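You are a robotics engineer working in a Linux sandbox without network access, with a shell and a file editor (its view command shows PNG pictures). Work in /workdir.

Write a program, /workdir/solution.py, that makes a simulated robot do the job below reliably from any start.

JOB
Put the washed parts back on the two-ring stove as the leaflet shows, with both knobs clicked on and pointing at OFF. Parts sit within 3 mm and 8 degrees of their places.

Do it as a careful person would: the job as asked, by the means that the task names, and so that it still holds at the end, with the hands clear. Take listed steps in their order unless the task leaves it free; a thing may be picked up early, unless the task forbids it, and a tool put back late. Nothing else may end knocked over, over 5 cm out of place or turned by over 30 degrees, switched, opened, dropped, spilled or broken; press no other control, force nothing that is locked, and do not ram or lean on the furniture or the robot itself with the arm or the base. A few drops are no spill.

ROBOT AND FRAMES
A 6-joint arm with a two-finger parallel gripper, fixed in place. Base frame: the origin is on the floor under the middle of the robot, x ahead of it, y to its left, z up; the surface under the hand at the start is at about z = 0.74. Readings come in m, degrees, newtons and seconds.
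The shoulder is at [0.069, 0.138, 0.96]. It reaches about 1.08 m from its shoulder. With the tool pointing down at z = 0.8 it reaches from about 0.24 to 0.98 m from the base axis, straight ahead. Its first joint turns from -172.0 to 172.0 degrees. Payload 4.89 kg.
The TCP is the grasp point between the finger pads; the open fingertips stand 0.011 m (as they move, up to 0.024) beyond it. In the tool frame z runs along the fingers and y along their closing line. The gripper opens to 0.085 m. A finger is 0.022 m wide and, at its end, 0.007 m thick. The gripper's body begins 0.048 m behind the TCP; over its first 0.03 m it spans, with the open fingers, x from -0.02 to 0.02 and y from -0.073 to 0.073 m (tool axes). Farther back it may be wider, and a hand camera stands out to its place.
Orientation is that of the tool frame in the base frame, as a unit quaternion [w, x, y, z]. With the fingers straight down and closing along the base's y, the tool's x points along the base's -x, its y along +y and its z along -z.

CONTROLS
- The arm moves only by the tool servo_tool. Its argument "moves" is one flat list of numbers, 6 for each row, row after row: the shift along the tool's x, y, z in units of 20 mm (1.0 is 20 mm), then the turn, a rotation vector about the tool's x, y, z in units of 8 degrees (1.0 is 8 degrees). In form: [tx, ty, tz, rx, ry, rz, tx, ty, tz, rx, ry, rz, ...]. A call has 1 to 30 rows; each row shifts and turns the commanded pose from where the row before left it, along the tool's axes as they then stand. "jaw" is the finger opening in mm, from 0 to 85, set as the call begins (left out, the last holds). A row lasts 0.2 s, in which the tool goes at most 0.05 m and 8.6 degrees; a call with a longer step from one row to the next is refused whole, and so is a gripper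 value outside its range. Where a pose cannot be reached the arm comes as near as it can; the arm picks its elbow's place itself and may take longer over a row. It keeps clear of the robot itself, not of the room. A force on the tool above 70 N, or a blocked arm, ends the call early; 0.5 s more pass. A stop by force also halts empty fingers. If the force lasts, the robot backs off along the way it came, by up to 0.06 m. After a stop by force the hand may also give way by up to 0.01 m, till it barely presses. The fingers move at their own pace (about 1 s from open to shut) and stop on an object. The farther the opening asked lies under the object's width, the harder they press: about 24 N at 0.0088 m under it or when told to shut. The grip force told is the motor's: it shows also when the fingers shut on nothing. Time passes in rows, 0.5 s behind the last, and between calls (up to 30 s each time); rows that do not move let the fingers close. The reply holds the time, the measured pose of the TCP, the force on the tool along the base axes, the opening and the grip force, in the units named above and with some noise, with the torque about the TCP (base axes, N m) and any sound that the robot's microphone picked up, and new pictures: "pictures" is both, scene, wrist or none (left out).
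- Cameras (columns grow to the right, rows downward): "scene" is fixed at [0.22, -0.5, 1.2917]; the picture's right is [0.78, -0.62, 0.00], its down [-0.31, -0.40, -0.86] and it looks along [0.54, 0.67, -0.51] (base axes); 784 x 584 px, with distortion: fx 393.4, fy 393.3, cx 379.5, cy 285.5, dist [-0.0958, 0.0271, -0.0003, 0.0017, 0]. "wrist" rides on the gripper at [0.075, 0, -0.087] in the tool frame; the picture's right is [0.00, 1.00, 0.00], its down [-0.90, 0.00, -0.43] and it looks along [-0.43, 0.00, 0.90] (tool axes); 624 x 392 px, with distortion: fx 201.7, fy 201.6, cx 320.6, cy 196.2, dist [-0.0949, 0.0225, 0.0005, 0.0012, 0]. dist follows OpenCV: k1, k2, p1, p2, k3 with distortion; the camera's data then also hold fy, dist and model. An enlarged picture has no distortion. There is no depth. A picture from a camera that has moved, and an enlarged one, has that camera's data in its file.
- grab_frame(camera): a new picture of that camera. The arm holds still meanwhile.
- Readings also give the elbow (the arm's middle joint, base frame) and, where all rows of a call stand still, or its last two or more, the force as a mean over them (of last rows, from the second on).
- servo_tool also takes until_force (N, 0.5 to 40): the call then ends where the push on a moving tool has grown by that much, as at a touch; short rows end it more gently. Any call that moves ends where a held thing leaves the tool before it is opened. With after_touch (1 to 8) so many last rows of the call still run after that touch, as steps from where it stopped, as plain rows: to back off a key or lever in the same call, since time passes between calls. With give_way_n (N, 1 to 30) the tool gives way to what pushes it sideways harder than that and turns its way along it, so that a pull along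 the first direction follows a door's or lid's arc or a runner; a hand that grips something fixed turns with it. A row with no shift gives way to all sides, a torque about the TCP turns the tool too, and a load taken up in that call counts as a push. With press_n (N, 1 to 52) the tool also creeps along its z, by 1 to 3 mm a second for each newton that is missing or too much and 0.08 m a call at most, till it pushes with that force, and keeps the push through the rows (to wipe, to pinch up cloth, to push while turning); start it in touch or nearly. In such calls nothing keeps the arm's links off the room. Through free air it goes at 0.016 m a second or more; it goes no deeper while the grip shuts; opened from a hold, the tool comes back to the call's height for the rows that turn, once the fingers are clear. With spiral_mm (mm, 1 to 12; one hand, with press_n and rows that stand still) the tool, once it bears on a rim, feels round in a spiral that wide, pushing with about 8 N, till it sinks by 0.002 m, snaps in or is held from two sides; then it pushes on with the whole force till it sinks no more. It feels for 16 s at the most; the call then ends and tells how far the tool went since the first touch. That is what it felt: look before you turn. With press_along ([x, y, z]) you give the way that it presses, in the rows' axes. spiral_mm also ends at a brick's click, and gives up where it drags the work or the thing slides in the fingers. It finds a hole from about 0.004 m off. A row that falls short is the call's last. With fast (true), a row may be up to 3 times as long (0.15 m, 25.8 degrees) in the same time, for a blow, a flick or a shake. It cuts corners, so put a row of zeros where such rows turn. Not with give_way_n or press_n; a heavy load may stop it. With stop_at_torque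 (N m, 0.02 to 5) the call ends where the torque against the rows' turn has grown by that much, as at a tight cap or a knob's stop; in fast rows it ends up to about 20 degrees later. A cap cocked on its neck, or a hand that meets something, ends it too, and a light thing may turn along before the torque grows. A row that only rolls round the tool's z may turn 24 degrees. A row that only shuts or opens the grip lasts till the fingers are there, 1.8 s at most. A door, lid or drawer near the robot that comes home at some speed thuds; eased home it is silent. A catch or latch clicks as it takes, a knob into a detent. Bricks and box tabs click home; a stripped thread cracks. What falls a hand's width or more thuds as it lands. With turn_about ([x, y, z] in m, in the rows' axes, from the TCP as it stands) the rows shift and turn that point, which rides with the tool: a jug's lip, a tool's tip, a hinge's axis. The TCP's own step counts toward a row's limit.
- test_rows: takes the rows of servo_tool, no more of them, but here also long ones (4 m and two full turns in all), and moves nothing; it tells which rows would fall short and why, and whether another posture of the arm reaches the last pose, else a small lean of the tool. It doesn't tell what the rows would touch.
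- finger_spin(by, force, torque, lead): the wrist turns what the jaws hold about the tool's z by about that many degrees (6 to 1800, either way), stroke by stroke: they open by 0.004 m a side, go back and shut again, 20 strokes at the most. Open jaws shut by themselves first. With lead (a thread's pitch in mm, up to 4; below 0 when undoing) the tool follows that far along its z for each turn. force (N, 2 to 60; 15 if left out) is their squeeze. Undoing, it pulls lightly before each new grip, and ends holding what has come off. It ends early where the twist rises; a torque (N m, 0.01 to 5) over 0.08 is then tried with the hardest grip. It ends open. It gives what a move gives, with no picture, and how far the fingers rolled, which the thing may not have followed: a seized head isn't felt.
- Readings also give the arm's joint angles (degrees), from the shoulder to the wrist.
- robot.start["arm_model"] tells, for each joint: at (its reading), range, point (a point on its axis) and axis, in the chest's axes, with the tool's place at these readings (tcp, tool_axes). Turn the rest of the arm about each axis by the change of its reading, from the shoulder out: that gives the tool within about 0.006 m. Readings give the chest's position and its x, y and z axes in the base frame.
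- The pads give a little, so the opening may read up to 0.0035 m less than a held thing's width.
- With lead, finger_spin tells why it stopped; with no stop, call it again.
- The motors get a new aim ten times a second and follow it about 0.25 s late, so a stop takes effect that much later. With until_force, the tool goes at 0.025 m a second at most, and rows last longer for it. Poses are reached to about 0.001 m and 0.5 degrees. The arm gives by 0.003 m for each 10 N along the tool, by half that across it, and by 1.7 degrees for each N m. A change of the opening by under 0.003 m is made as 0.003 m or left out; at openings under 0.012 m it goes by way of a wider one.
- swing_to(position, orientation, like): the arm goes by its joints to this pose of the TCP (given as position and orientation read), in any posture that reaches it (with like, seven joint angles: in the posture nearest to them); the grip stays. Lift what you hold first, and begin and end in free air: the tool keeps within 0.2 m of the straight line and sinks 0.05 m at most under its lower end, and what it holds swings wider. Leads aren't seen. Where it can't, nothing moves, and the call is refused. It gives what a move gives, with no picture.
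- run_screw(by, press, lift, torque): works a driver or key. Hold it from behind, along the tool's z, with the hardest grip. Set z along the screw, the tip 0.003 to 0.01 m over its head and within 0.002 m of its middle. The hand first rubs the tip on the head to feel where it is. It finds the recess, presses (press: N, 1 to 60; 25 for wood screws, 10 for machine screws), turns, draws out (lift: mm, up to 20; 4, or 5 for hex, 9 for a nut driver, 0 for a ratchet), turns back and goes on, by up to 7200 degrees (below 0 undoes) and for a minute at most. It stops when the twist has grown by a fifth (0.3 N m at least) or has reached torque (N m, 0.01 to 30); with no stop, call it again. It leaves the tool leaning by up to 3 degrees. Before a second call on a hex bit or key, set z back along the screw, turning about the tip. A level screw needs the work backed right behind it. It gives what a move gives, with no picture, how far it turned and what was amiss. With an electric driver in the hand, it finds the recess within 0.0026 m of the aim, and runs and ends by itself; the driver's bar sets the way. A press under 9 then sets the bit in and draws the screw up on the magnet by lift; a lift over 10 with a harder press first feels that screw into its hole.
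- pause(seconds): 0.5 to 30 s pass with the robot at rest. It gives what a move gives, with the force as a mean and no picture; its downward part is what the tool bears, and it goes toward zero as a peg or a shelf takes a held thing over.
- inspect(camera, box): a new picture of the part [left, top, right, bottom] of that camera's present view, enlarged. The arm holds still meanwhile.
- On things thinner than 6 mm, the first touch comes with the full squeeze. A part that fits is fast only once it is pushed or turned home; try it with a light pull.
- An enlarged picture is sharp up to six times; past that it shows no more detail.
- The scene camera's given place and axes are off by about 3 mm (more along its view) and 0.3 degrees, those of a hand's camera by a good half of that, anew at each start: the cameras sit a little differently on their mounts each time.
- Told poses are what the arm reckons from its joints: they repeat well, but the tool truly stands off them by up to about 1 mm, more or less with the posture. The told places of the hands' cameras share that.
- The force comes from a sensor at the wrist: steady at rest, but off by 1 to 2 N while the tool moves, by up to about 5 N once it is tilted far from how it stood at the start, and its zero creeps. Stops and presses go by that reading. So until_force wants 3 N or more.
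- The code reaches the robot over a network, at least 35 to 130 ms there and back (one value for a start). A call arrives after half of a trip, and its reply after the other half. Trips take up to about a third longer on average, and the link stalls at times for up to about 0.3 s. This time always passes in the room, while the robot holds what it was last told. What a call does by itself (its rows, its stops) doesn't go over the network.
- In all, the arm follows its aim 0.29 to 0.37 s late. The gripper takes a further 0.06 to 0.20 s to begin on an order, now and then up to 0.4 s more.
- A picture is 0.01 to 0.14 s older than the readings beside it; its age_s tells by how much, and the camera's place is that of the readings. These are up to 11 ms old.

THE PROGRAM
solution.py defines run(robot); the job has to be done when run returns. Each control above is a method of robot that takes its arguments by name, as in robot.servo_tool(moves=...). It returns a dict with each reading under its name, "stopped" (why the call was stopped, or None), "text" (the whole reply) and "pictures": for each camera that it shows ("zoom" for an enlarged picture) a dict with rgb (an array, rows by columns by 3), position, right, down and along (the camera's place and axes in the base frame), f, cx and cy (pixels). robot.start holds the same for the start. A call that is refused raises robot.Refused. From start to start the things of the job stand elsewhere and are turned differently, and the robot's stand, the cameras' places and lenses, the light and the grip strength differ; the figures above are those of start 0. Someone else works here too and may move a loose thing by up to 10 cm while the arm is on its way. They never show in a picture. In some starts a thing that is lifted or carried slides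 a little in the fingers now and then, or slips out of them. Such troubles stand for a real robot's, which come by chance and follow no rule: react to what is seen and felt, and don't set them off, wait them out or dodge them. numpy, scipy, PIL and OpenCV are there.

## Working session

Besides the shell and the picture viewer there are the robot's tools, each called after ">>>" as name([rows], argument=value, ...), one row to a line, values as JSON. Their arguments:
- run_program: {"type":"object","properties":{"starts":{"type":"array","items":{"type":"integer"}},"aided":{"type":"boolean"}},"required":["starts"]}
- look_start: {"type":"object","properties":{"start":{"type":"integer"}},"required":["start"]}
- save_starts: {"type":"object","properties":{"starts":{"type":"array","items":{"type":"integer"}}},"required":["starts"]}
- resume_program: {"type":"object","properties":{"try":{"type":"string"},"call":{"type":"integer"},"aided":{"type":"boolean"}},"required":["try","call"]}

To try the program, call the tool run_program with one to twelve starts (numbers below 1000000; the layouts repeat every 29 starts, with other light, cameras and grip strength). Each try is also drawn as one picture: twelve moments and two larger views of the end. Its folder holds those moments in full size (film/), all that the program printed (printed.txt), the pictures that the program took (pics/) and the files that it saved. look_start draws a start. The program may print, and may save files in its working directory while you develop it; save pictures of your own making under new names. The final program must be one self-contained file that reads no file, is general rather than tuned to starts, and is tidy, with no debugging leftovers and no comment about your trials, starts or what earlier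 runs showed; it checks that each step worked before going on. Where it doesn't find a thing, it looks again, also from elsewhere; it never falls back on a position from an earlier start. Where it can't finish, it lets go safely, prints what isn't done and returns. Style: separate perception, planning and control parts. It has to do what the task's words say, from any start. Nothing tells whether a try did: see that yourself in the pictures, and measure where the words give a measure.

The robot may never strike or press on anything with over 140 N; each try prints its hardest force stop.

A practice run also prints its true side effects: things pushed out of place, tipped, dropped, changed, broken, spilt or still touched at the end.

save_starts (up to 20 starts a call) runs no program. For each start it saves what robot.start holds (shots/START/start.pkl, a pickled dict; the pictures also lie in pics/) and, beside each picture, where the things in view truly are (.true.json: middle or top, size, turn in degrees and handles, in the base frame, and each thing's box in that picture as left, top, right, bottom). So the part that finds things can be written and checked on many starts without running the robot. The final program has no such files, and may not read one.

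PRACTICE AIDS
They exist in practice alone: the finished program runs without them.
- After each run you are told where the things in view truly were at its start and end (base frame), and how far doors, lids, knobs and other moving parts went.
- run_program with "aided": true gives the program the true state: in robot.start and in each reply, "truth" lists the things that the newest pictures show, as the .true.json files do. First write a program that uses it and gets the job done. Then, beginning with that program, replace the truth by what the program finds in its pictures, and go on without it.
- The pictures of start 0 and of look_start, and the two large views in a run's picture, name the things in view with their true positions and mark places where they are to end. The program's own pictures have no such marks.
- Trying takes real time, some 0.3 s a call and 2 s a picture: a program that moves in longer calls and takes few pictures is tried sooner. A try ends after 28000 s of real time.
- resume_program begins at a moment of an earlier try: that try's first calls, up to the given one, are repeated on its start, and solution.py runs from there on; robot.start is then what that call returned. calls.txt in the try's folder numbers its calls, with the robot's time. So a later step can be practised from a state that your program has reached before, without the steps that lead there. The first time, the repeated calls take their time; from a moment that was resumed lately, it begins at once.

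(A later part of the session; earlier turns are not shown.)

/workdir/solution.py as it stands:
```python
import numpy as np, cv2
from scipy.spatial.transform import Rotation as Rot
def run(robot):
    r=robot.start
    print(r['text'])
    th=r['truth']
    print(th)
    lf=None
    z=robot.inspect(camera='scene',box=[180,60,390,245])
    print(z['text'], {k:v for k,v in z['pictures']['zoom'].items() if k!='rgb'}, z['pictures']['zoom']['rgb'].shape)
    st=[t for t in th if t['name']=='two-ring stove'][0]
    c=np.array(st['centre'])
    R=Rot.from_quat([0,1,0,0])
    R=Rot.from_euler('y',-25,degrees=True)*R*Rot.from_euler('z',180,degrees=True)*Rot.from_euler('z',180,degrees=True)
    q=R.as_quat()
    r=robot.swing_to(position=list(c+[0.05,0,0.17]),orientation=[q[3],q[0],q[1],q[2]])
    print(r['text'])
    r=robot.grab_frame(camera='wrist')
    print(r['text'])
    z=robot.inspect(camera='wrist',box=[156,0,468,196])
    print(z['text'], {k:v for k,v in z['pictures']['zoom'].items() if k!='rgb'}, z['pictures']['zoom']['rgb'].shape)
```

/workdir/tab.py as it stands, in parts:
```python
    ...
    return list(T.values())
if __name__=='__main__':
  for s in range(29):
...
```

```bash
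cd /workdir; ls -R runs/003_start1; cat runs/003_start1/calls.txt
```

```text
runs/003_start1:
calls.txt
film
film.png
pics
printed.txt
solution.py

runs/003_start1/film:
00_0s.png
01_0s.png
02_0s.png
03_0s.png
04_0s.png
05_0s.png
06_2s.png
07_2s.png
08_2s.png
09_2s.png
10_2s.png
11_2s.png

runs/003_start1/pics:
000_scene.json
000_scene.png
000_wrist.json
000_wrist.png
001_zoom.json
001_zoom.png
003_wrist.json
003_wrist.png
004_zoom.json
004_zoom.png
1 0.1 s inspect
2 1.8 s swing_to
3 1.9 s grab_frame
4 2.0 s inspect
```

View /workdir/runs/003_start1/film.png

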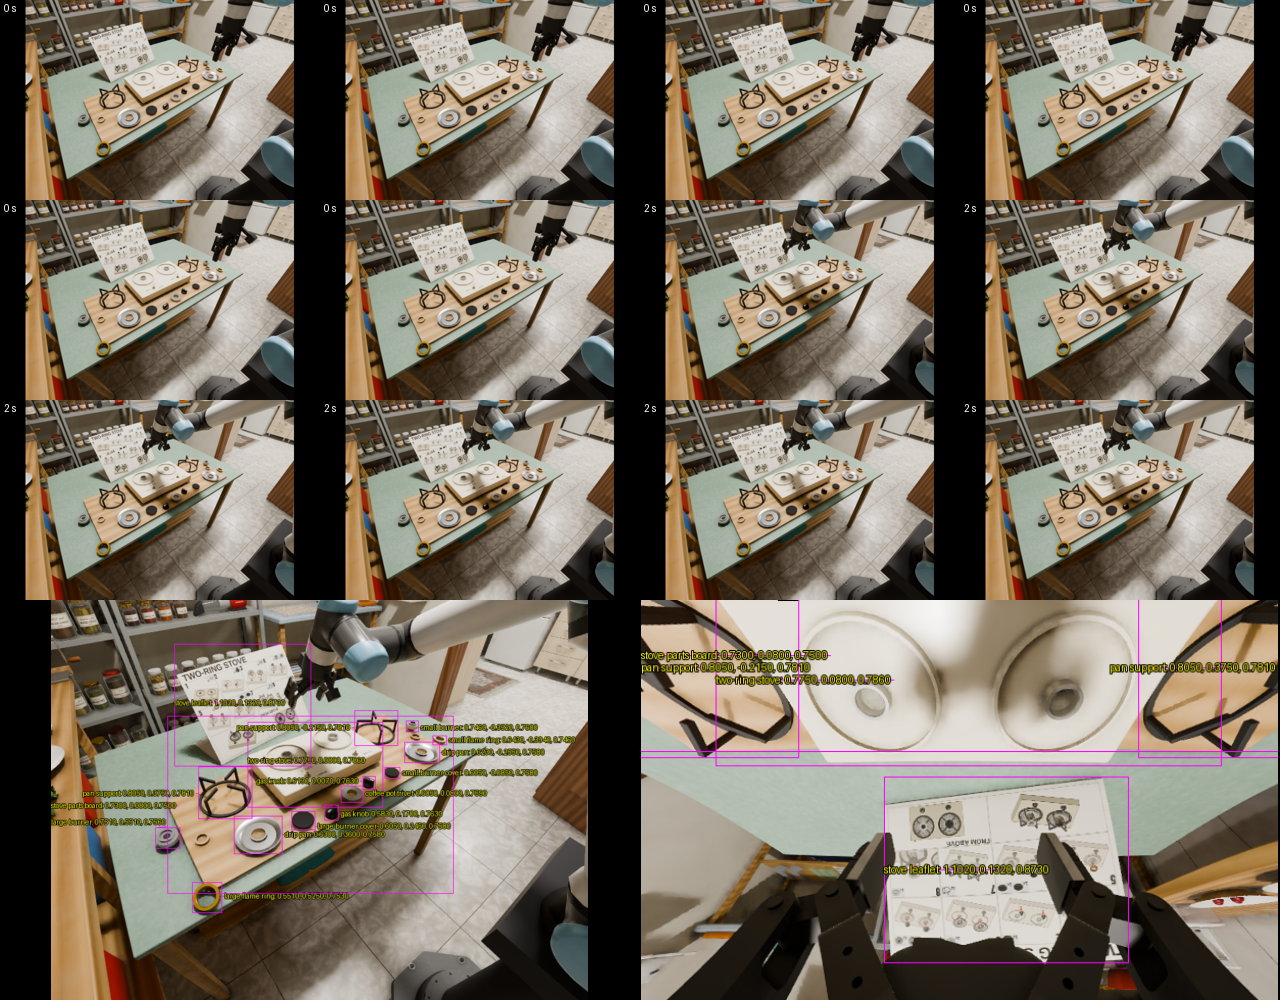

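View /workdir/runs/003_start1/pics/001_zoom.png

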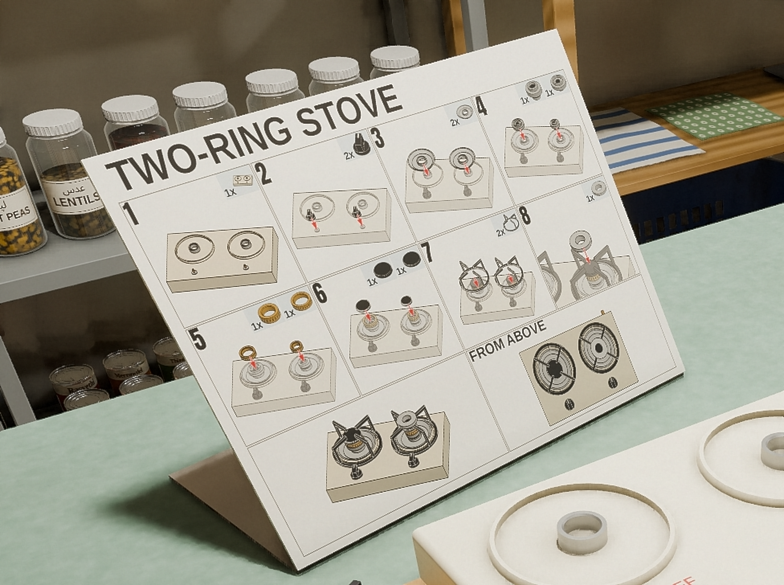

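```bash
cd /workdir; mkdir -p dev; cat > dev/lib0.py <<'E'
import numpy as np, cv2
from scipy.spatial.transform import Rotation as Rot
def quat(R):
    q=Rot.from_matrix(R).as_quat(); return [float(q[3]),float(q[0]),float(q[1]),float(q[2])]
def mat(q): return Rot.from_quat([q[1],q[2],q[3],q[0]]).as_matrix()
def Rz(a): return Rot.from_euler('z',a,degrees=True).as_matrix()
def Ry(a): return Rot.from_euler('y',a,degrees=True).as_matrix()
def Rx(a): return Rot.from_euler('x',a,degrees=True).as_matrix()
DOWN=np.diag([-1.,1,-1])
CAM=np.array([0.075,0,-0.087])
def proj(p,X):
    d=np.asarray(X)-p['position']; x,y,z=d@p['right'],d@p['down'],d@p['along']
    u,v=x/z,y/z
    if 'dist' in p:
        k1,k2,p1,p2,_=p['dist']; r2=u*u+v*v; s=1+k1*r2+k2*r2*r2
        u,v=u*s+2*p1*u*v+p2*(r2+2*u*u), v*s+p1*(r2+2*v*v)+2*p2*u*v
    return np.array([p['cx']+p['f']*u,p['cy']+p.get('fy',p['f'])*v])
def view(robot,X,dist,yaw=0,pitch=0,size=0.08):
    # camera looks along the tool z at X
    R=Rz(yaw)@Ry(-pitch)@DOWN
    cam=np.asarray(X)-dist*R[:,2]
    p=cam-R@CAM
    try: r=robot.swing_to(position=[float(a) for a in p],orientation=quat(R))
    except robot.Refused as e:
        print('refused',e); return None
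    robot.pause(seconds=0.5)
    w=robot.grab_frame(camera='wrist')['pictures']['wrist']
    return w
def zoom(robot,w,X,size,cam='wrist'):
    c=proj(w,X); d=(np.asarray(X)-w['position'])@w['along']; h=size/2/d*w['f']
    H,W=w['rgb'].shape[:2]
    box=[max(0,c[0]-h*W/H),max(0,c[1]-h),min(W,c[0]+h*W/H),min(H,c[1]+h)]
    return robot.inspect(camera=cam,box=[int(b) for b in box])['pictures']['zoom']
E
cat dev/lib0.py > solution.py; cat >> solution.py <<'E'
def run(robot):
    s=robot.start['pictures']['scene']
    for i,b in enumerate([[195,100,275,160],[260,80,340,140],[205,140,285,200],[270,110,360,170],[230,165,310,225],[290,135,370,195]]):
        robot.inspect(camera='scene',box=b)
    L=np.array([1.102,0.132,0.873])
    w=view(robot,L,0.33,yaw=11,pitch=60)
    z=zoom(robot,w,L,0.32)
    n=Rz(11)
    for dy in (0.1,0,-0.1):
        for dz in (0.07,0,-0.08):
            zoom(robot,w,L+n@np.array([dz*0.5,dy,dz*0.87]),0.1)
E
```

```text
(no output)
```

>>> run_program(starts=[1], aided=true)

```text
start 1: the program ran to its end; ended at 5 s after 19 calls; force stops 0; side effects: none; picture: runs/004_start1/film.png
truly, at the start (base frame, m): two-ring stove middle [0.775, 0.08, 0.786], turned -90.0 degrees; drip pan middle [0.63, 0.36, 0.758], turned -90.0 degrees; large burner middle [0.751, 0.551, 0.756], turned -3.0 degrees; large flame ring middle [0.551, 0.525, 0.753], turned -32.0 degrees; large burner cover middle [0.605, 0.245, 0.758], turned -90.0 degrees; pan support middle [0.805, 0.375, 0.781], turned -101.0 degrees; drip pan middle [0.623, -0.255, 0.758], turned -31.0 degrees; small burner middle [0.746, -0.352, 0.768], turned -28.0 degrees; small flame ring middle [0.643, -0.394, 0.746], turned 10.0 degrees; small burner cover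 middle [0.605, -0.085, 0.758], turned -90.0 degrees; pan support middle [0.805, -0.215, 0.781], turned -79.0 degrees; coffee pot trivet middle [0.605, 0.08, 0.759], turned -90.0 degrees; gas knob middle [0.583, 0.17, 0.763], turned 12.0 degrees; gas knob middle [0.613, 0.007, 0.763], turned 112.0 degrees; stove parts board middle [0.73, 0.08, 0.75], turned -90.0 degrees
truly, at the end (base frame, m): two-ring stove middle [0.775, 0.08, 0.786], turned -90.0 degrees; drip pan middle [0.63, 0.36, 0.758], turned -90.0 degrees; large burner middle [0.751, 0.551, 0.756], turned -3.0 degrees; large flame ring middle [0.551, 0.525, 0.753], turned -32.0 degrees; large burner cover middle [0.605, 0.245, 0.758], turned -90.0 degrees; pan support middle [0.805, 0.375, 0.781], turned -101.0 degrees; drip pan middle [0.623, -0.255, 0.758], turned -31.0 degrees; small burner middle [0.746, -0.352, 0.768], turned -28.0 degrees; small flame ring middle [0.643, -0.394, 0.746], turned 10.0 degrees; small burner cover middle [0.605, -0.085, 0.758], turned -90.0 degrees; pan support middle [0.805, -0.215, 0.781], turned -79.0 degrees; coffee pot trivet middle [0.605, 0.08, 0.759], turned -90.0 degrees; gas knob middle [0.583, 0.17, 0.763], turned 12.0 degrees; gas knob middle [0.613, 0.007, 0.763], turned 112.0 degrees; stove leaflet middle [1.102, 0.132, 0.873], turned -79.0 degrees; stove parts board middle [0.73, 0.08, 0.75], turned -90.0 degrees
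```

```bash
cd /workdir; ls runs/004_start1/pics | grep png; cat > dev/mont.py <<'E'
import cv2,sys,numpy as np
def mont(files,cols,out,w=624,rot=False):
    ims=[]
    for f in files:
        im=cv2.imread(f) if isinstance(f,str) else f
        if rot: im=im[::-1,::-1]
        h=int(im.shape[0]*w/im.shape[1]); im=cv2.resize(im,(w,h),interpolation=cv2.INTER_AREA if w<im.shape[1] else cv2.INTER_CUBIC)
        if isinstance(f,str): cv2.putText(im,f.split('/')[-1][:-4],(4,14),0,0.5,(0,0,255),1)
        ims.append(im)
    H=max(i.shape[0] for i in ims)
    ims=[np.pad(i,((0,H-i.shape[0]),(0,0),(0,0))) for i in ims]
    while len(ims)%cols: ims.append(ims[0]*0)
    cv2.imwrite(out,np.vstack([np.hstack(ims[i:i+cols]) for i in range(0,len(ims),cols)]))
if __name__=='__main__':
    a=sys.argv[1:]; rot=False
    if a[0]=='rot': rot=True; a=a[1:]
    mont(a[3:],int(a[1]),a[0],int(a[2]),rot)
E
python3 dev/mont.py rot pics/m.png 3 624 $(ls runs/004_start1/pics/01[1-9]_zoom.png | tac)
```

```text
000_scene.png
000_wrist.png
001_zoom.png
002_zoom.png
003_zoom.png
004_zoom.png
005_zoom.png
006_zoom.png
009_wrist.png
010_zoom.png
011_zoom.png
012_zoom.png
013_zoom.png
014_zoom.png
015_zoom.png
016_zoom.png
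017_zoom.png
018_zoom.png
019_zoom.png
```

View /workdir/pics/m.png

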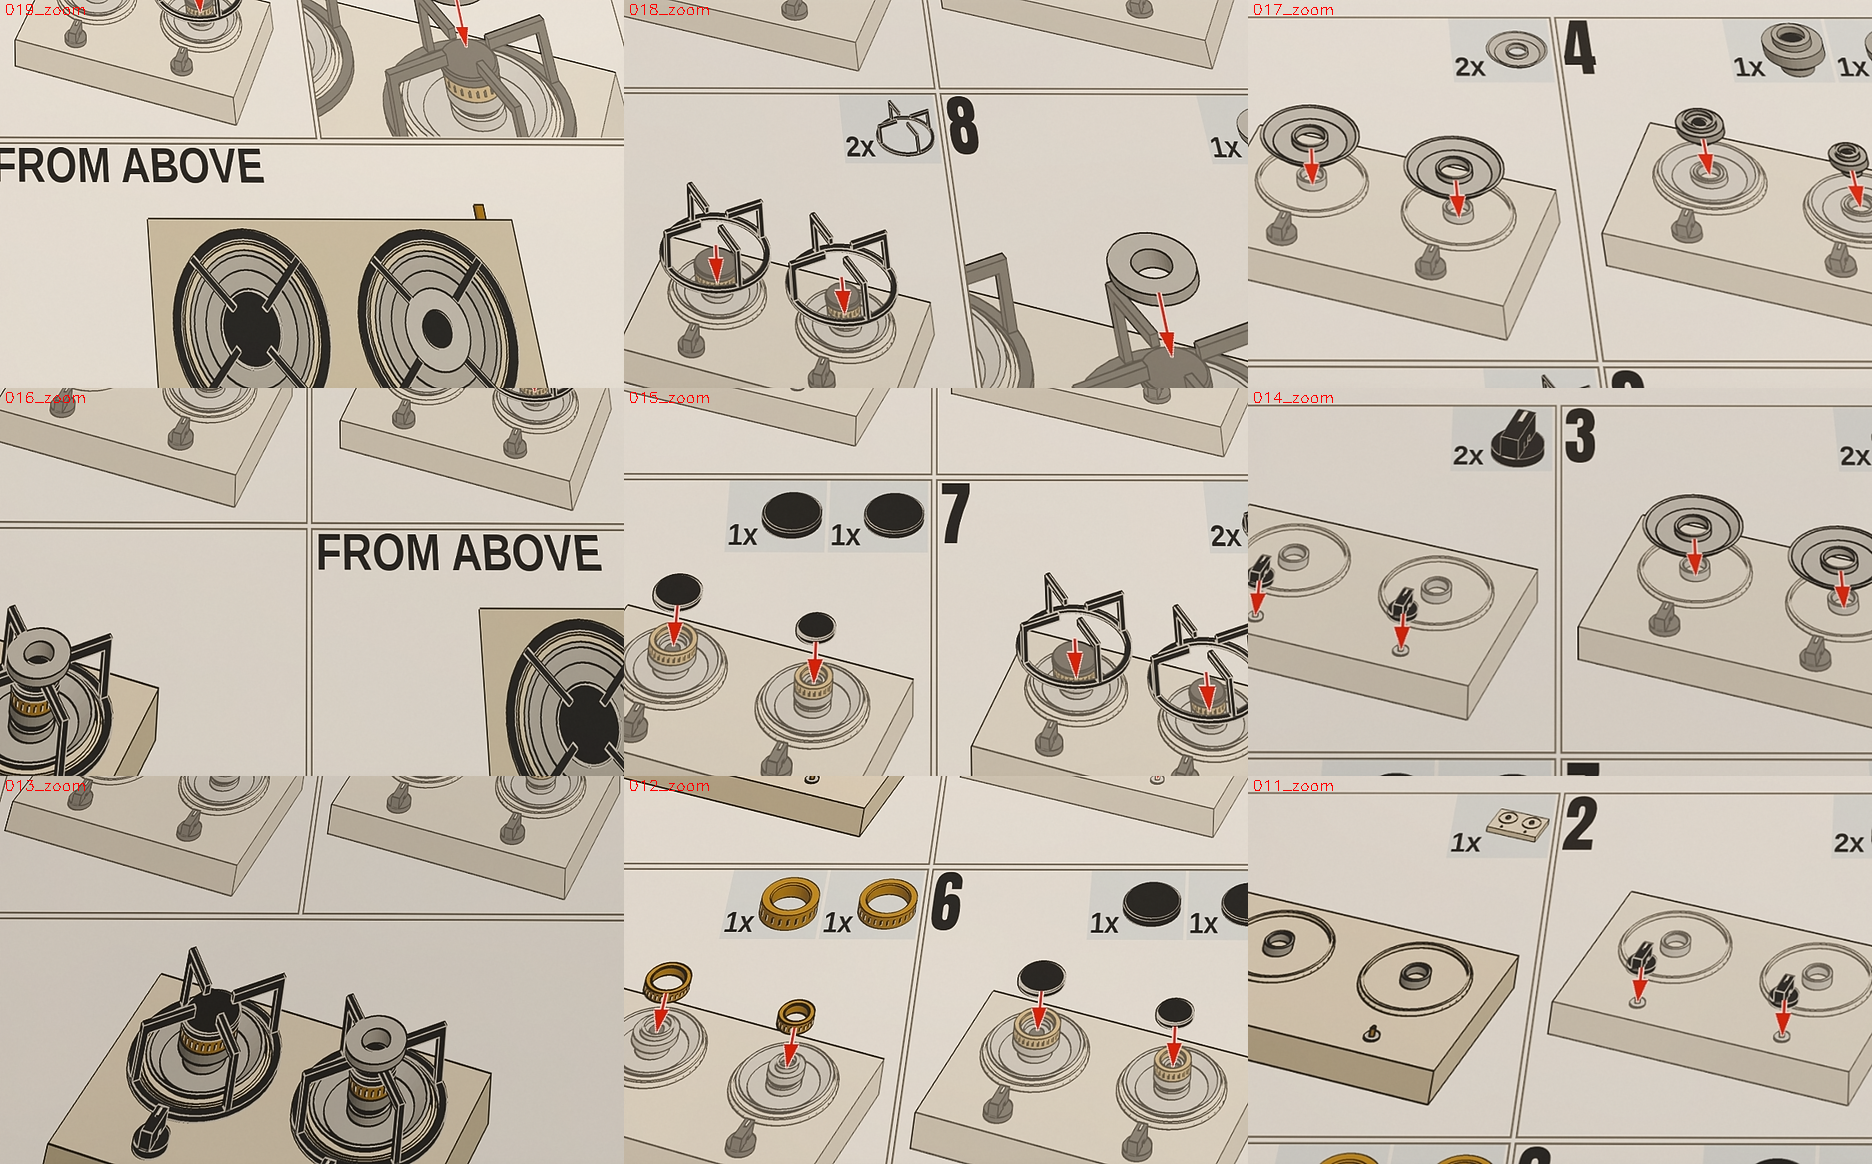

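```bash
cd /workdir; cat dev/lib0.py > solution.py; cat >> solution.py <<'E'
def run(robot):
    T={}
    for t in robot.start['truth']: T.setdefault(t['name'],t)
    st=np.array(T['two-ring stove']['centre'])
    items=[(n,np.array(T[n]['centre']),T[n]['size'][0]*1.25) for n in ['drip pan','large burner','large flame ring','large burner cover','pan support','small burner','small flame ring','coffee pot trivet','gas knob']]
    items+=[('well',st+[0.025,0.09,0.02],0.17),('wellR',st+[0.025,-0.09,0.02],0.17),('spindle',st+[-0.08,0.085,0.025],0.09)]
    for n,c,s in items:
        for pitch,d in ((0,0.22),(50,0.24)):
            w=view(robot,c,d,yaw=0,pitch=pitch)
            if w is not None:
                zoom(robot,w,c,s); print(n,pitch)
E
```

```text
(no output)
```

>>> run_program(starts=[1], aided=true)

```text
start 1: the program ran to its end; ended at 86 s after 93 calls; force stops 0; side effects: none; picture: runs/005_start1/film.png
truly, at the start (base frame, m): two-ring stove middle [0.775, 0.08, 0.786], turned -90.0 degrees; drip pan middle [0.63, 0.36, 0.758], turned -90.0 degrees; large burner middle [0.751, 0.551, 0.756], turned -3.0 degrees; large flame ring middle [0.551, 0.525, 0.753], turned -32.0 degrees; large burner cover middle [0.605, 0.245, 0.758], turned -90.0 degrees; pan support middle [0.805, 0.375, 0.781], turned -101.0 degrees; drip pan middle [0.623, -0.255, 0.758], turned -31.0 degrees; small burner middle [0.746, -0.352, 0.768], turned -28.0 degrees; small flame ring middle [0.643, -0.394, 0.746], turned 10.0 degrees; small burner cover middle [0.605, -0.085, 0.758], turned -90.0 degrees; pan support middle [0.805, -0.215, 0.781], turned -79.0 degrees; coffee pot trivet middle [0.605, 0.08, 0.759], turned -90.0 degrees;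 gas knob middle [0.583, 0.17, 0.763], turned 12.0 degrees; gas knob middle [0.613, 0.007, 0.763], turned 112.0 degrees; stove parts board middle [0.73, 0.08, 0.75], turned -90.0 degrees
truly, at the end (base frame, m): two-ring stove middle [0.775, 0.08, 0.786], turned -90.0 degrees; drip pan middle [0.63, 0.36, 0.758], turned -90.0 degrees; large burner middle [0.751, 0.551, 0.756], turned -3.0 degrees; large flame ring middle [0.551, 0.525, 0.753], turned -32.0 degrees; large burner cover middle [0.605, 0.245, 0.758], turned -90.0 degrees; pan support middle [0.805, 0.375, 0.781], turned -101.0 degrees; small burner cover middle [0.605, -0.085, 0.758], turned -90.0 degrees; pan support middle [0.805, -0.215, 0.781], turned -79.0 degrees; coffee pot trivet middle [0.605, 0.08, 0.759], turned -90.0 degrees; gas knob middle [0.583, 0.17, 0.763], turned 12.0 degrees; gas knob middle [0.613, 0.007, 0.763], turned 112.0 degrees; stove parts board middle [0.73, 0.08, 0.75], turned -90.0 degrees
drip pan 0
drip pan 50
refused it found no way there; nothing moved
large burner 50
large flame ring 0
large flame ring 50
large burner cover 0
large burner cover 50
pan support 0
pan support 50
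small burner 0
small burner 50
small flame ring 0
small flame ring 50
coffee pot trivet 0
coffee pot trivet 50
gas knob 0
gas knob 50
well 0
well 50
wellR 0
wellR 50
spindle 0
spindle 50
```

```bash
cd /workdir; F=($(ls runs/005_start1/pics/*_zoom.png)); python3 dev/mont.py rot pics/m.png 3 624 ${F[@]:0:12};  python3 dev/mont.py rot pics/m2.png 3 624 ${F[@]:12:12}
```

```text
(no output)
```

View /workdir/pics/m.png

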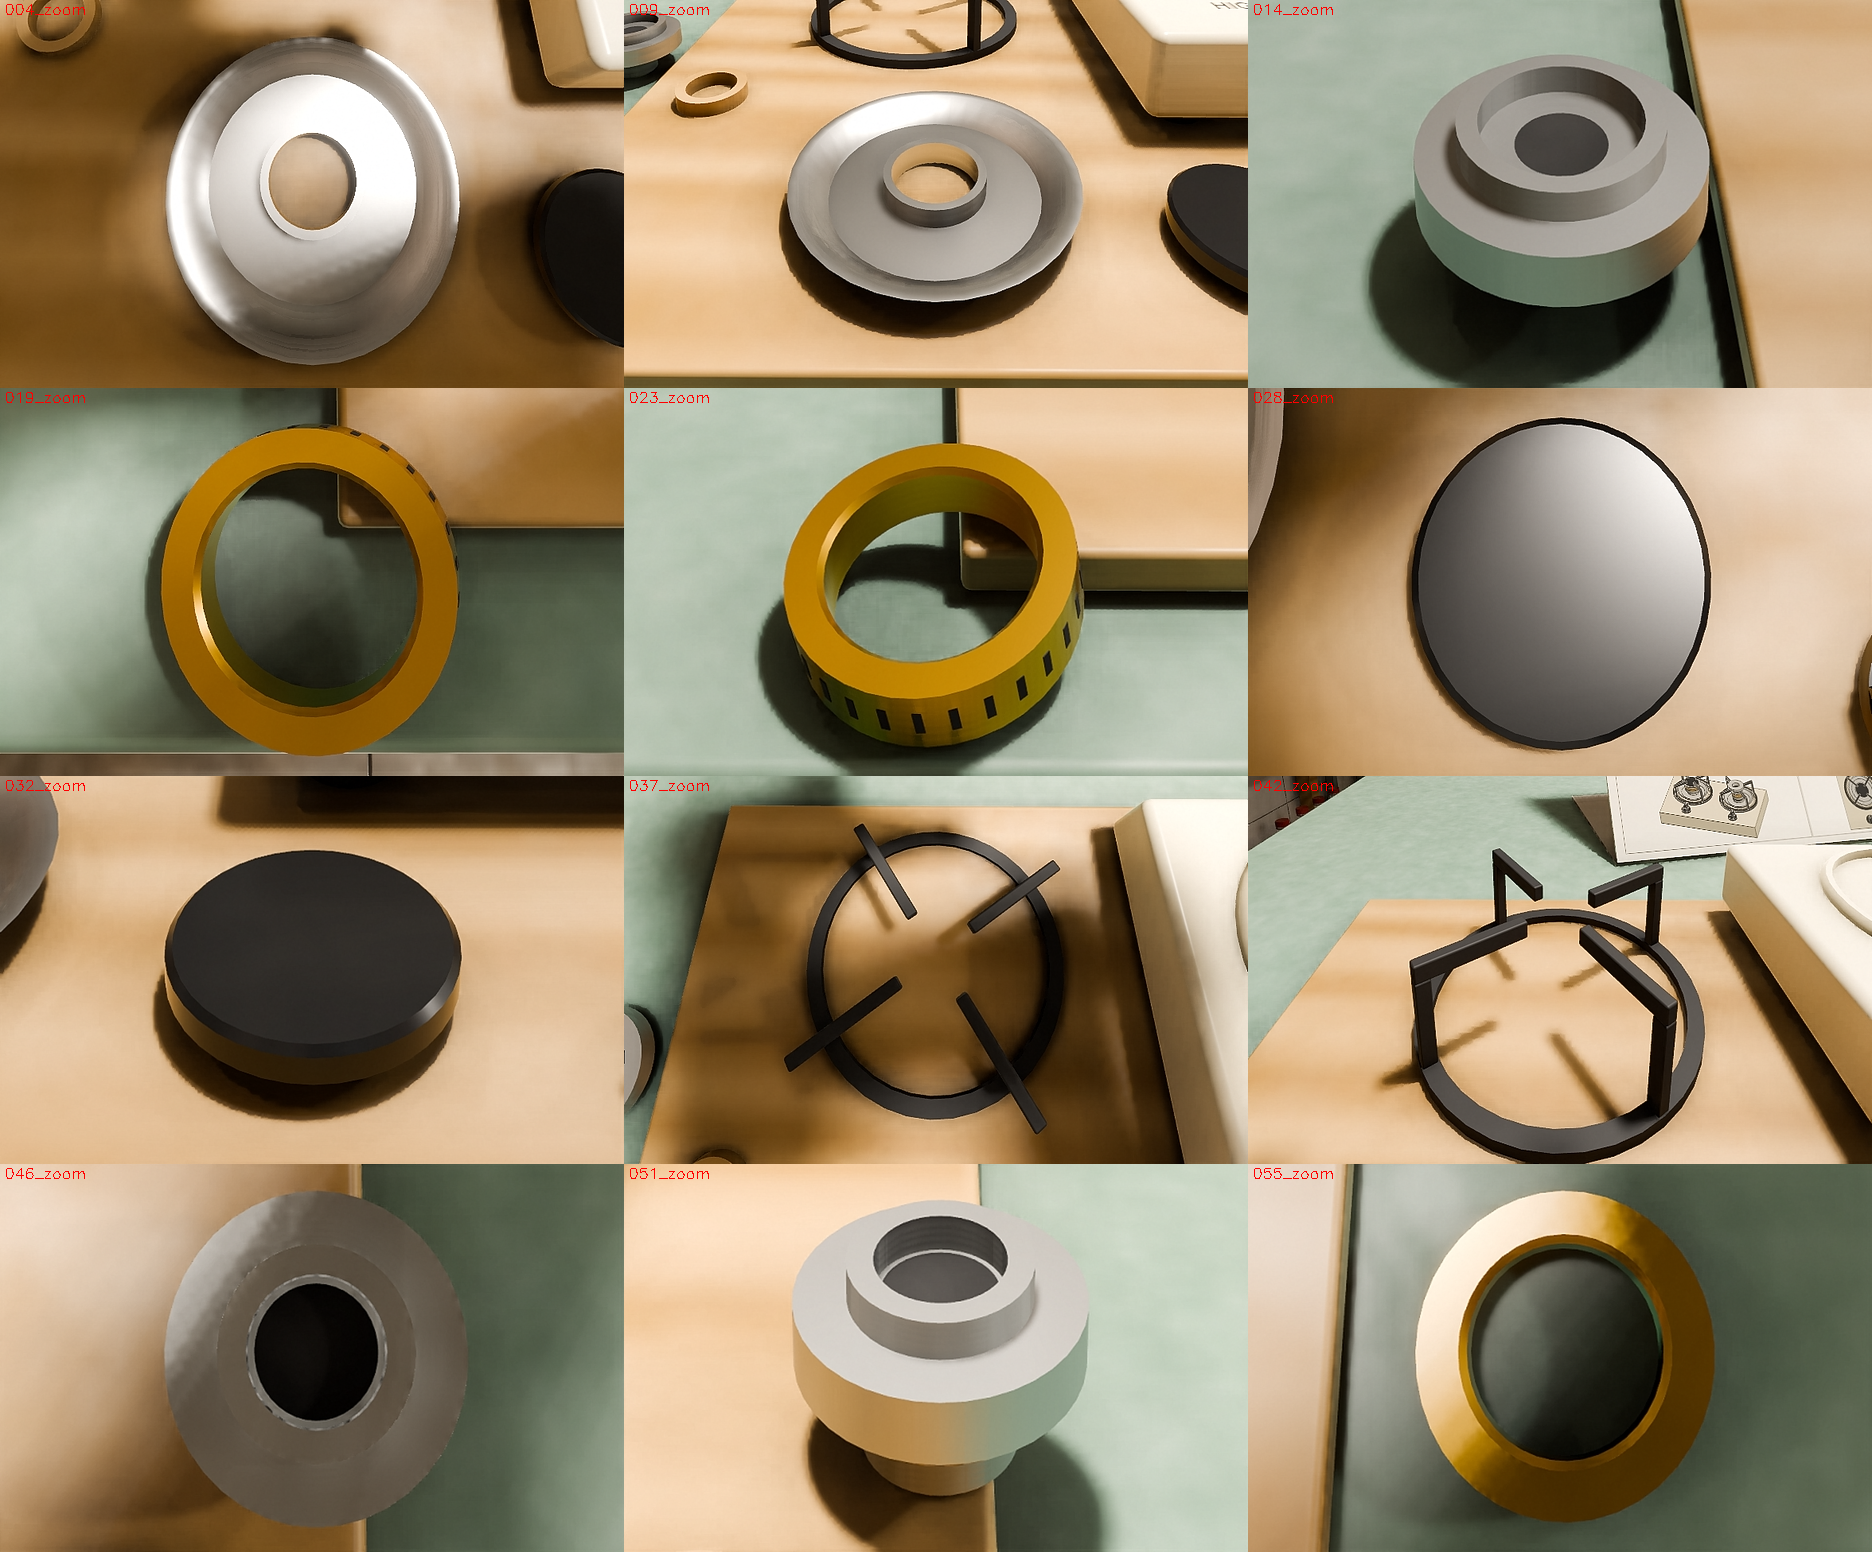

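View /workdir/pics/m2.png

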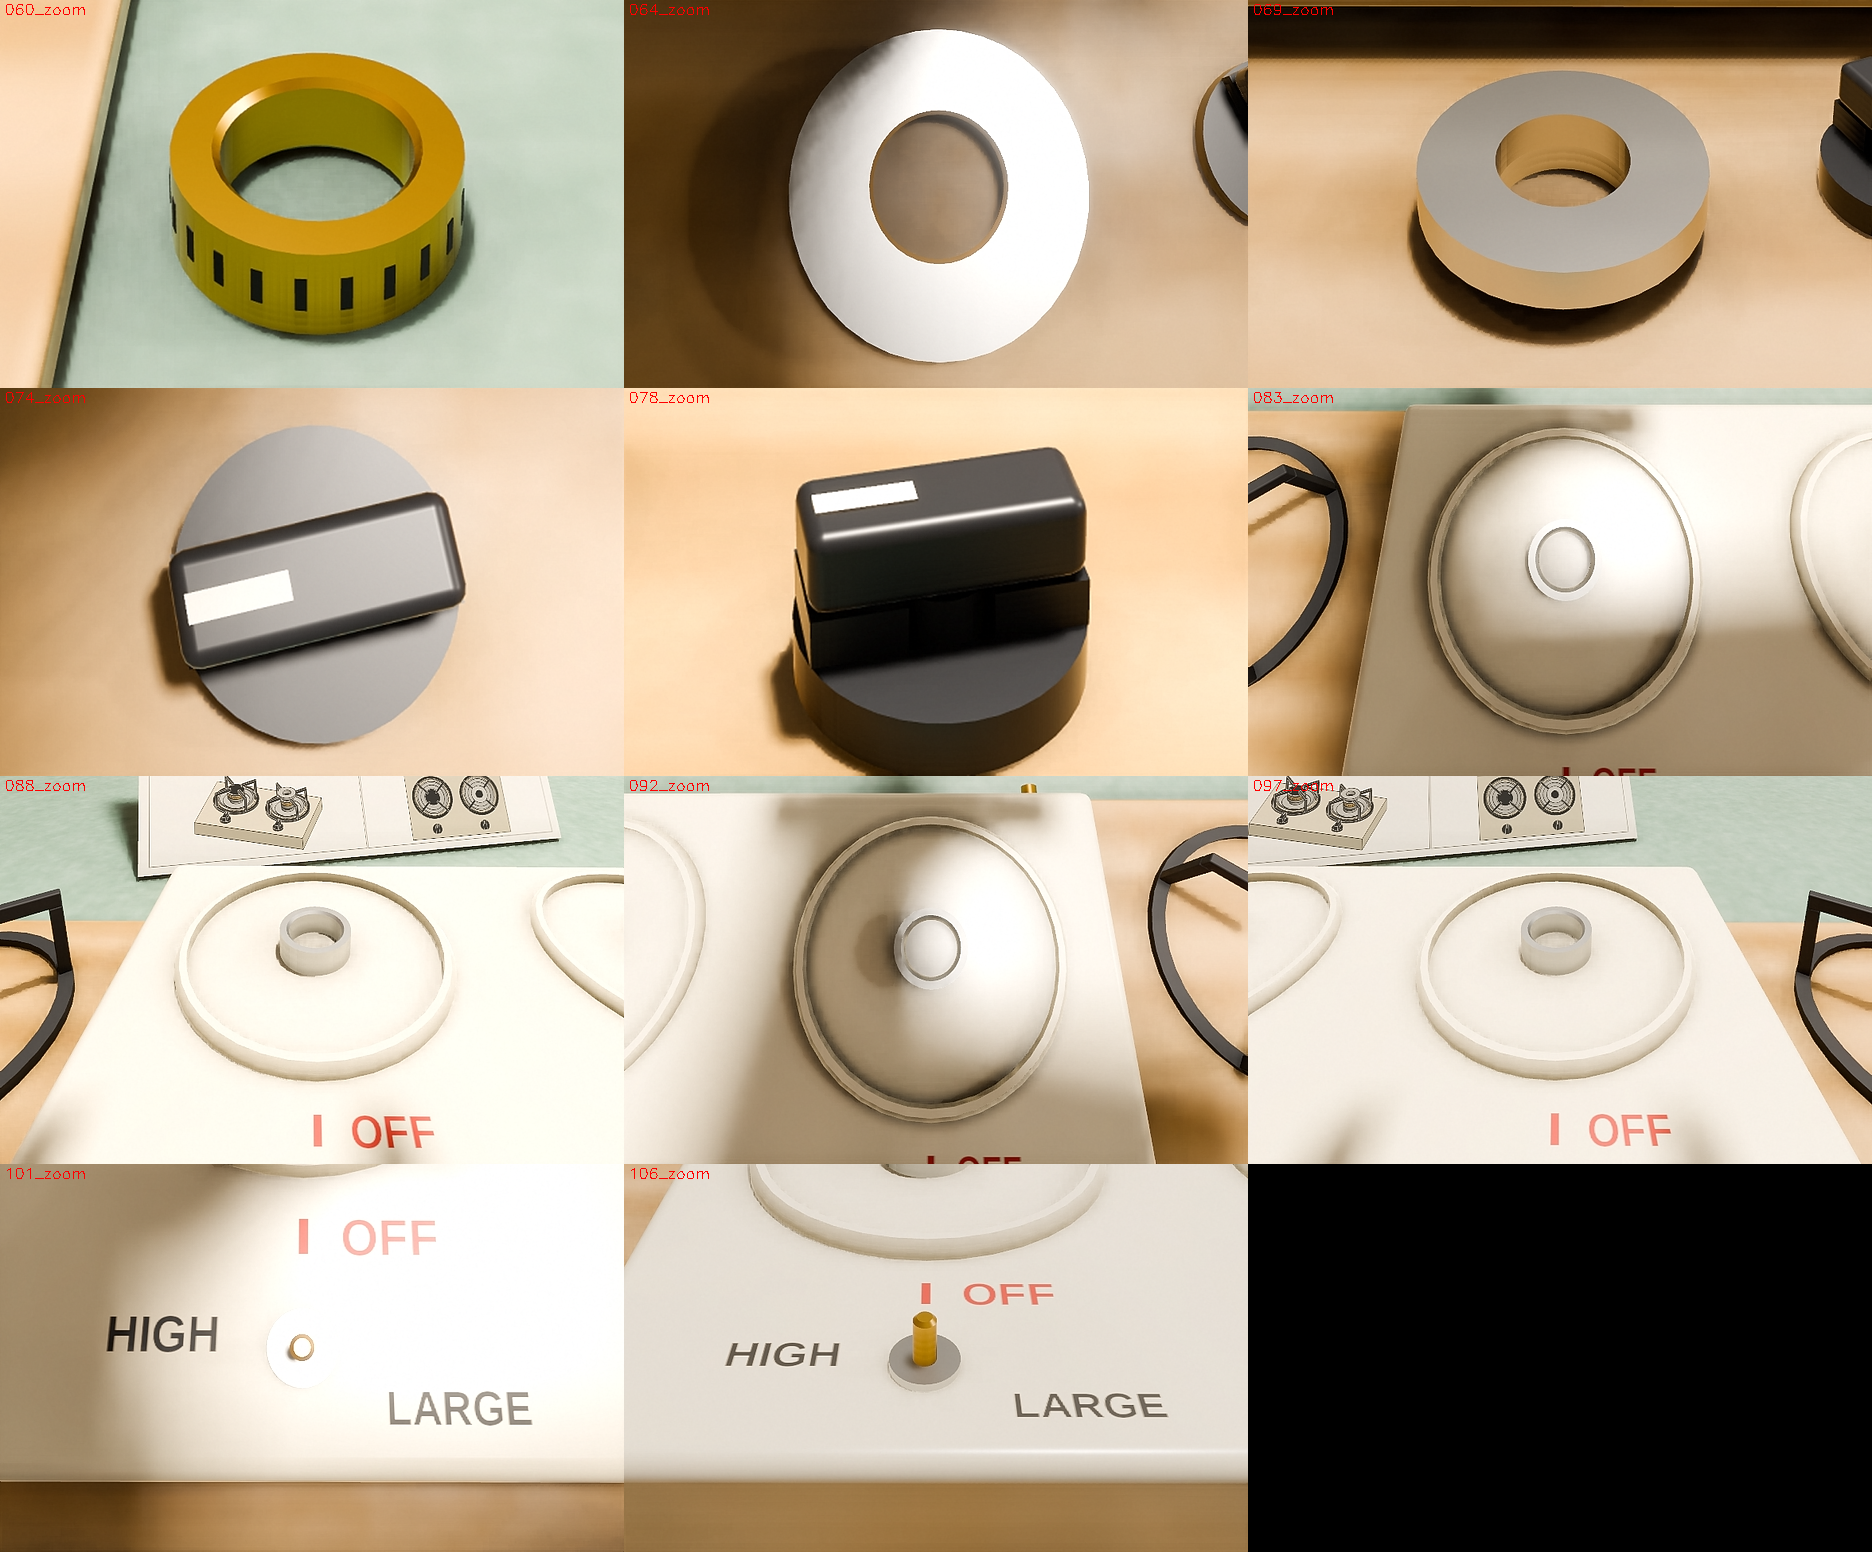

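```bash
cd /workdir; cat >> dev/lib0.py <<'E'
class Arm:
    def __init__(s,robot):
        s.robot=robot; s.r=robot.start
    @property
    def p(s): return np.array(s.r['position'])
    @property
    def R(s): return mat(s.r['orientation'])
    def rows(s,p,R,step=0.04,turn=7.5):
        p0,R0=s.p,s.R
        rv=Rot.from_matrix(R0.T@R).as_rotvec()
        n=max(1,int(np.ceil(max(np.linalg.norm(p-p0)/step,np.degrees(np.linalg.norm(rv))/turn))))
        out=[]
        for i in range(n):
            Ri=R0@Rot.from_rotvec(rv*i/n).as_matrix()
            out.append(list(Ri.T@(p-p0)/n/0.02)+list(np.degrees(rv)/n/8))
        return out
    def send(s,rows,**k):
        for i in range(0,len(rows),30):
            s.r=s.robot.servo_tool(moves=[float(x) for r in rows[i:i+30] for x in r],**k)
            if s.r['stopped']: print('STOP',s.r['stopped']); break
        return s.r
    def go(s,p,R=None,step=0.04,turn=7.5,**k):
        R=s.R if R is None else R
        s.send(s.rows(np.asarray(p,float),R,step,turn),**k)
        return s.r
    def err(s,p,R): return np.round((s.p-p)*1000,2), np.round(np.degrees(Rot.from_matrix(s.R@R.T).as_rotvec()),2)
    def jaw(s,w): return s.send([[0]*6],jaw=w)
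def tip(w): return 0.011+(np.sqrt(57.15**2-(w*500-5.5)**2)-43.5)/1000
E
cat dev/lib0.py > solution.py; cat >> solution.py <<'E'
def run(robot):
    a=Arm(robot)
    P=np.array([0.68,0.47,0.83])
    a.go(P,DOWN); print(a.err(P,DOWN)); print(a.r['text'])
    a.go(P,DOWN); print(a.err(P,DOWN))
    a.go(P,DOWN); print(a.err(P,DOWN))
    a.send([[0]*6]); print('zero',a.err(P,DOWN))
    a.send([[0]*6]); print('zero',a.err(P,DOWN))
    P=np.array([0.70,0.22,0.9]); a.go(P,DOWN); print(a.err(P,DOWN))
    P=np.array([0.745,0.08,0.85]); a.go(P,DOWN); print(a.err(P,DOWN))
    for w in (85,60,40,15,0):
        a.jaw(w)
        a.go(a.p-[0,0,0.06],DOWN,step=0.003,until_force=4)
        print(w,a.r['width'],a.p,a.r['force'],a.r['stopped'],tip(w/1000))
        a.r=robot.pause(seconds=0.5); print('   ',a.p,a.r['force'])
        a.go(P,DOWN)
    a.jaw(40)
    s=robot.start['pictures']['scene']
    for yaw in (-35,55):
        P=s['position']+0.42*s['along']; P[2]=1.1
        a.go(P,Rz(yaw)@DOWN)
        s=robot.grab_frame(camera='scene')['pictures']['scene']
        zoom(robot,s,P+[0,0,0.06],0.26,'scene')
E
```

```text
(no output)
```

>>> run_program(starts=[1], aided=true)

```text
start 1: the program ran to its end; ended at 51 s after 34 calls; force stops 0; side effects: none; picture: runs/006_start1/film.png
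truly, at the start (base frame, m): two-ring stove middle [0.775, 0.08, 0.786], turned -90.0 degrees; drip pan middle [0.63, 0.36, 0.758], turned -90.0 degrees; large burner middle [0.751, 0.551, 0.756], turned -3.0 degrees; large flame ring middle [0.551, 0.525, 0.753], turned -32.0 degrees; large burner cover middle [0.605, 0.245, 0.758], turned -90.0 degrees; pan support middle [0.805, 0.375, 0.781], turned -101.0 degrees; drip pan middle [0.623, -0.255, 0.758], turned -31.0 degrees; small burner middle [0.746, -0.352, 0.768], turned -28.0 degrees; small flame ring middle [0.643, -0.394, 0.746], turned 10.0 degrees; small burner cover middle [0.605, -0.085, 0.758], turned -90.0 degrees; pan support middle [0.805, -0.215, 0.781], turned -79.0 degrees; coffee pot trivet middle [0.605, 0.08, 0.759], turned -90.0 degrees; gas knob middle [0.583, 0.17, 0.763], turned 12.0 degrees; gas knob middle [0.613, 0.007, 0.763], turned 112.0 degrees; stove parts board middle [0.73, 0.08, 0.75], turned -90.0 degrees
truly, at the end (base frame, m): two-ring stove middle [0.775, 0.08, 0.786], turned -90.0 degrees; drip pan middle [0.63, 0.36, 0.758], turned -90.0 degrees; large burner middle [0.751, 0.551, 0.756], turned -3.0 degrees; large flame ring middle [0.551, 0.525, 0.753], turned -32.0 degrees; large burner cover middle [0.605, 0.245, 0.758], turned -90.0 degrees; pan support middle [0.805, 0.375, 0.781], turned -101.0 degrees; drip pan middle [0.623, -0.255, 0.758], turned -31.0 degrees; small burner middle [0.746, -0.352, 0.768], turned -28.0 degrees; small flame ring middle [0.643, -0.394, 0.746], turned 10.0 degrees; small burner cover middle [0.605, -0.085, 0.758], turned -90.0 degrees; pan support middle [0.805, -0.215, 0.781], turned -79.0 degrees; coffee pot trivet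 middle [0.605, 0.08, 0.759], turned -90.0 degrees; gas knob middle [0.583, 0.17, 0.763], turned 12.0 degrees; gas knob middle [0.613, 0.007, 0.763], turned 112.0 degrees; churn crank middle [0.48, 0.726, 1.026], turned to 0.0 degrees (shut 0.0, open 360.0)
truly, parts that move: churn crank turns from 0 (shut) to 360 (open) degrees: 0 at the start, 0 to 0 on the way, 0 at the end
on: [0.0, 0.0001, 0.9599]
chest axes: [[1.0, 0.0, 0.0], [0.0, 1.0, 0.0], [0.0, 0.0, 1.0]]
(array([ 0.4, -0.6,  0.4]), array([0., 0., 0.]))
(array([-0.7,  0.1, -0.7]), array([0., 0., 0.]))
zero (array([-0.7,  0. , -0.7]), array([0., 0., 0.]))
zero (array([-0.7,  0. , -0.7]), array([0., 0., 0.]))
(array([0.6, 0.3, 0.8]), array([ 0.23, -0.11,  0.  ]))
(array([-0.2,  0. ,  0.5]), array([-0.46,  0.11,  0.11]))
STOP stopped in row 12: the force on the tool changed by as much as was asked; the commanded pose now lies on the row's line, as far along as the tool got
85 0.0852 [0.7449 0.0799 0.8239] [0.0, -0.5, 1.7] stopped in row 12: the force on the tool changed by as much as was asked; the commanded pose now lies on the row's line, as far along as the tool got 0.011055969740094184
    [0.7448 0.0799 0.8241] [-0.2, -0.8, 1.2]
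STOP stopped in row 10: the force on the tool changed by as much as was asked; the commanded pose now lies on the row's line, as far along as the tool got
60 0.0604 [0.7453 0.0801 0.826 ] [-0.3, 0.0, 1.2] stopped in row 10: the force on the tool changed by as much as was asked; the commanded pose now lies on the row's line, as far along as the tool got 0.019132087891155433
    [0.7453 0.08   0.8261] [-0.3, 0.0, 1.1]
STOP stopped in row 9: the force on the tool changed by as much as was asked; the commanded pose now lies on the row's line, as far along as the tool got
40 0.0404 [0.745  0.0803 0.8295] [0.5, 0.0, 0.9] stopped in row 9: the force on the tool changed by as much as was asked; the commanded pose now lies on the row's line, as far along as the tool got 0.022779946635285382
    [0.7449 0.0803 0.8295] [0.3, -0.1, 0.5]
STOP stopped in row 9: the force on the tool changed by as much as was asked; the commanded pose now lies on the row's line, as far along as the tool got
15 0.0151 [0.7453 0.0799 0.8312] [-0.2, 0.0, 0.8] stopped in row 9: the force on the tool changed by as much as was asked; the commanded pose now lies on the row's line, as far along as the tool got 0.02461499365315556
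    [0.7452 0.0799 0.8312] [-0.3, 0.1, 0.5]
STOP stopped in row 9: the force on the tool changed by as much as was asked; the commanded pose now lies on the row's line, as far along as the tool got
0 0.0 [0.7452 0.08   0.8308] [-0.2, -0.1, 1.0] stopped in row 9: the force on the tool changed by as much as was asked; the commanded pose now lies on the row's line, as far along as the tool got 0.024384729936952326
    [0.745  0.08   0.8309] [-0.1, -0.3, 0.4]
```

```bash
cd /workdir; head -20 runs/006_start1/printed.txt; python3 dev/mont.py pics/m.png 2 784 runs/006_start1/pics/*_zoom.png
```

```text
(array([-0.2,  0.9,  0.4]), array([0.11, 0.  , 0.  ]))
time: 4.7
position: [0.6798, 0.4709, 0.8304]
orientation: [0.0, 0.0, 1.0, 0.001]
force: [-0.3, -0.1, 0.2]
moment: [0.01, -0.05, -0.01]
width: 0.0852
grip_force: 0.1
joint angles: [27.3, 47.8, 0.0, 68.4, 116.2, 90.0, 27.3]
elbow: [0.3369, 0.1509, 1.245]
joints allow a turn about the tool's z of: [140.0, -200.0]
chest position: [0.0, 0.0001, 0.9599]
chest axes: [[1.0, 0.0, 0.0], [0.0, 1.0, 0.0], [0.0, 0.0, 1.0]]
(array([ 0.4, -0.6,  0.4]), array([0., 0., 0.]))
(array([-0.7,  0.1, -0.7]), array([0., 0., 0.]))
zero (array([-0.7,  0. , -0.7]), array([0., 0., 0.]))
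zero (array([-0.7,  0. , -0.7]), array([0., 0., 0.]))
(array([0.6, 0.3, 0.8]), array([ 0.23, -0.11,  0.  ]))
(array([-0.2,  0. ,  0.5]), array([-0.46,  0.11,  0.11]))
STOP stopped in row 12: the force on the tool changed by as much as was asked; the commanded pose now lies on the row's line, as far along as the tool got
```

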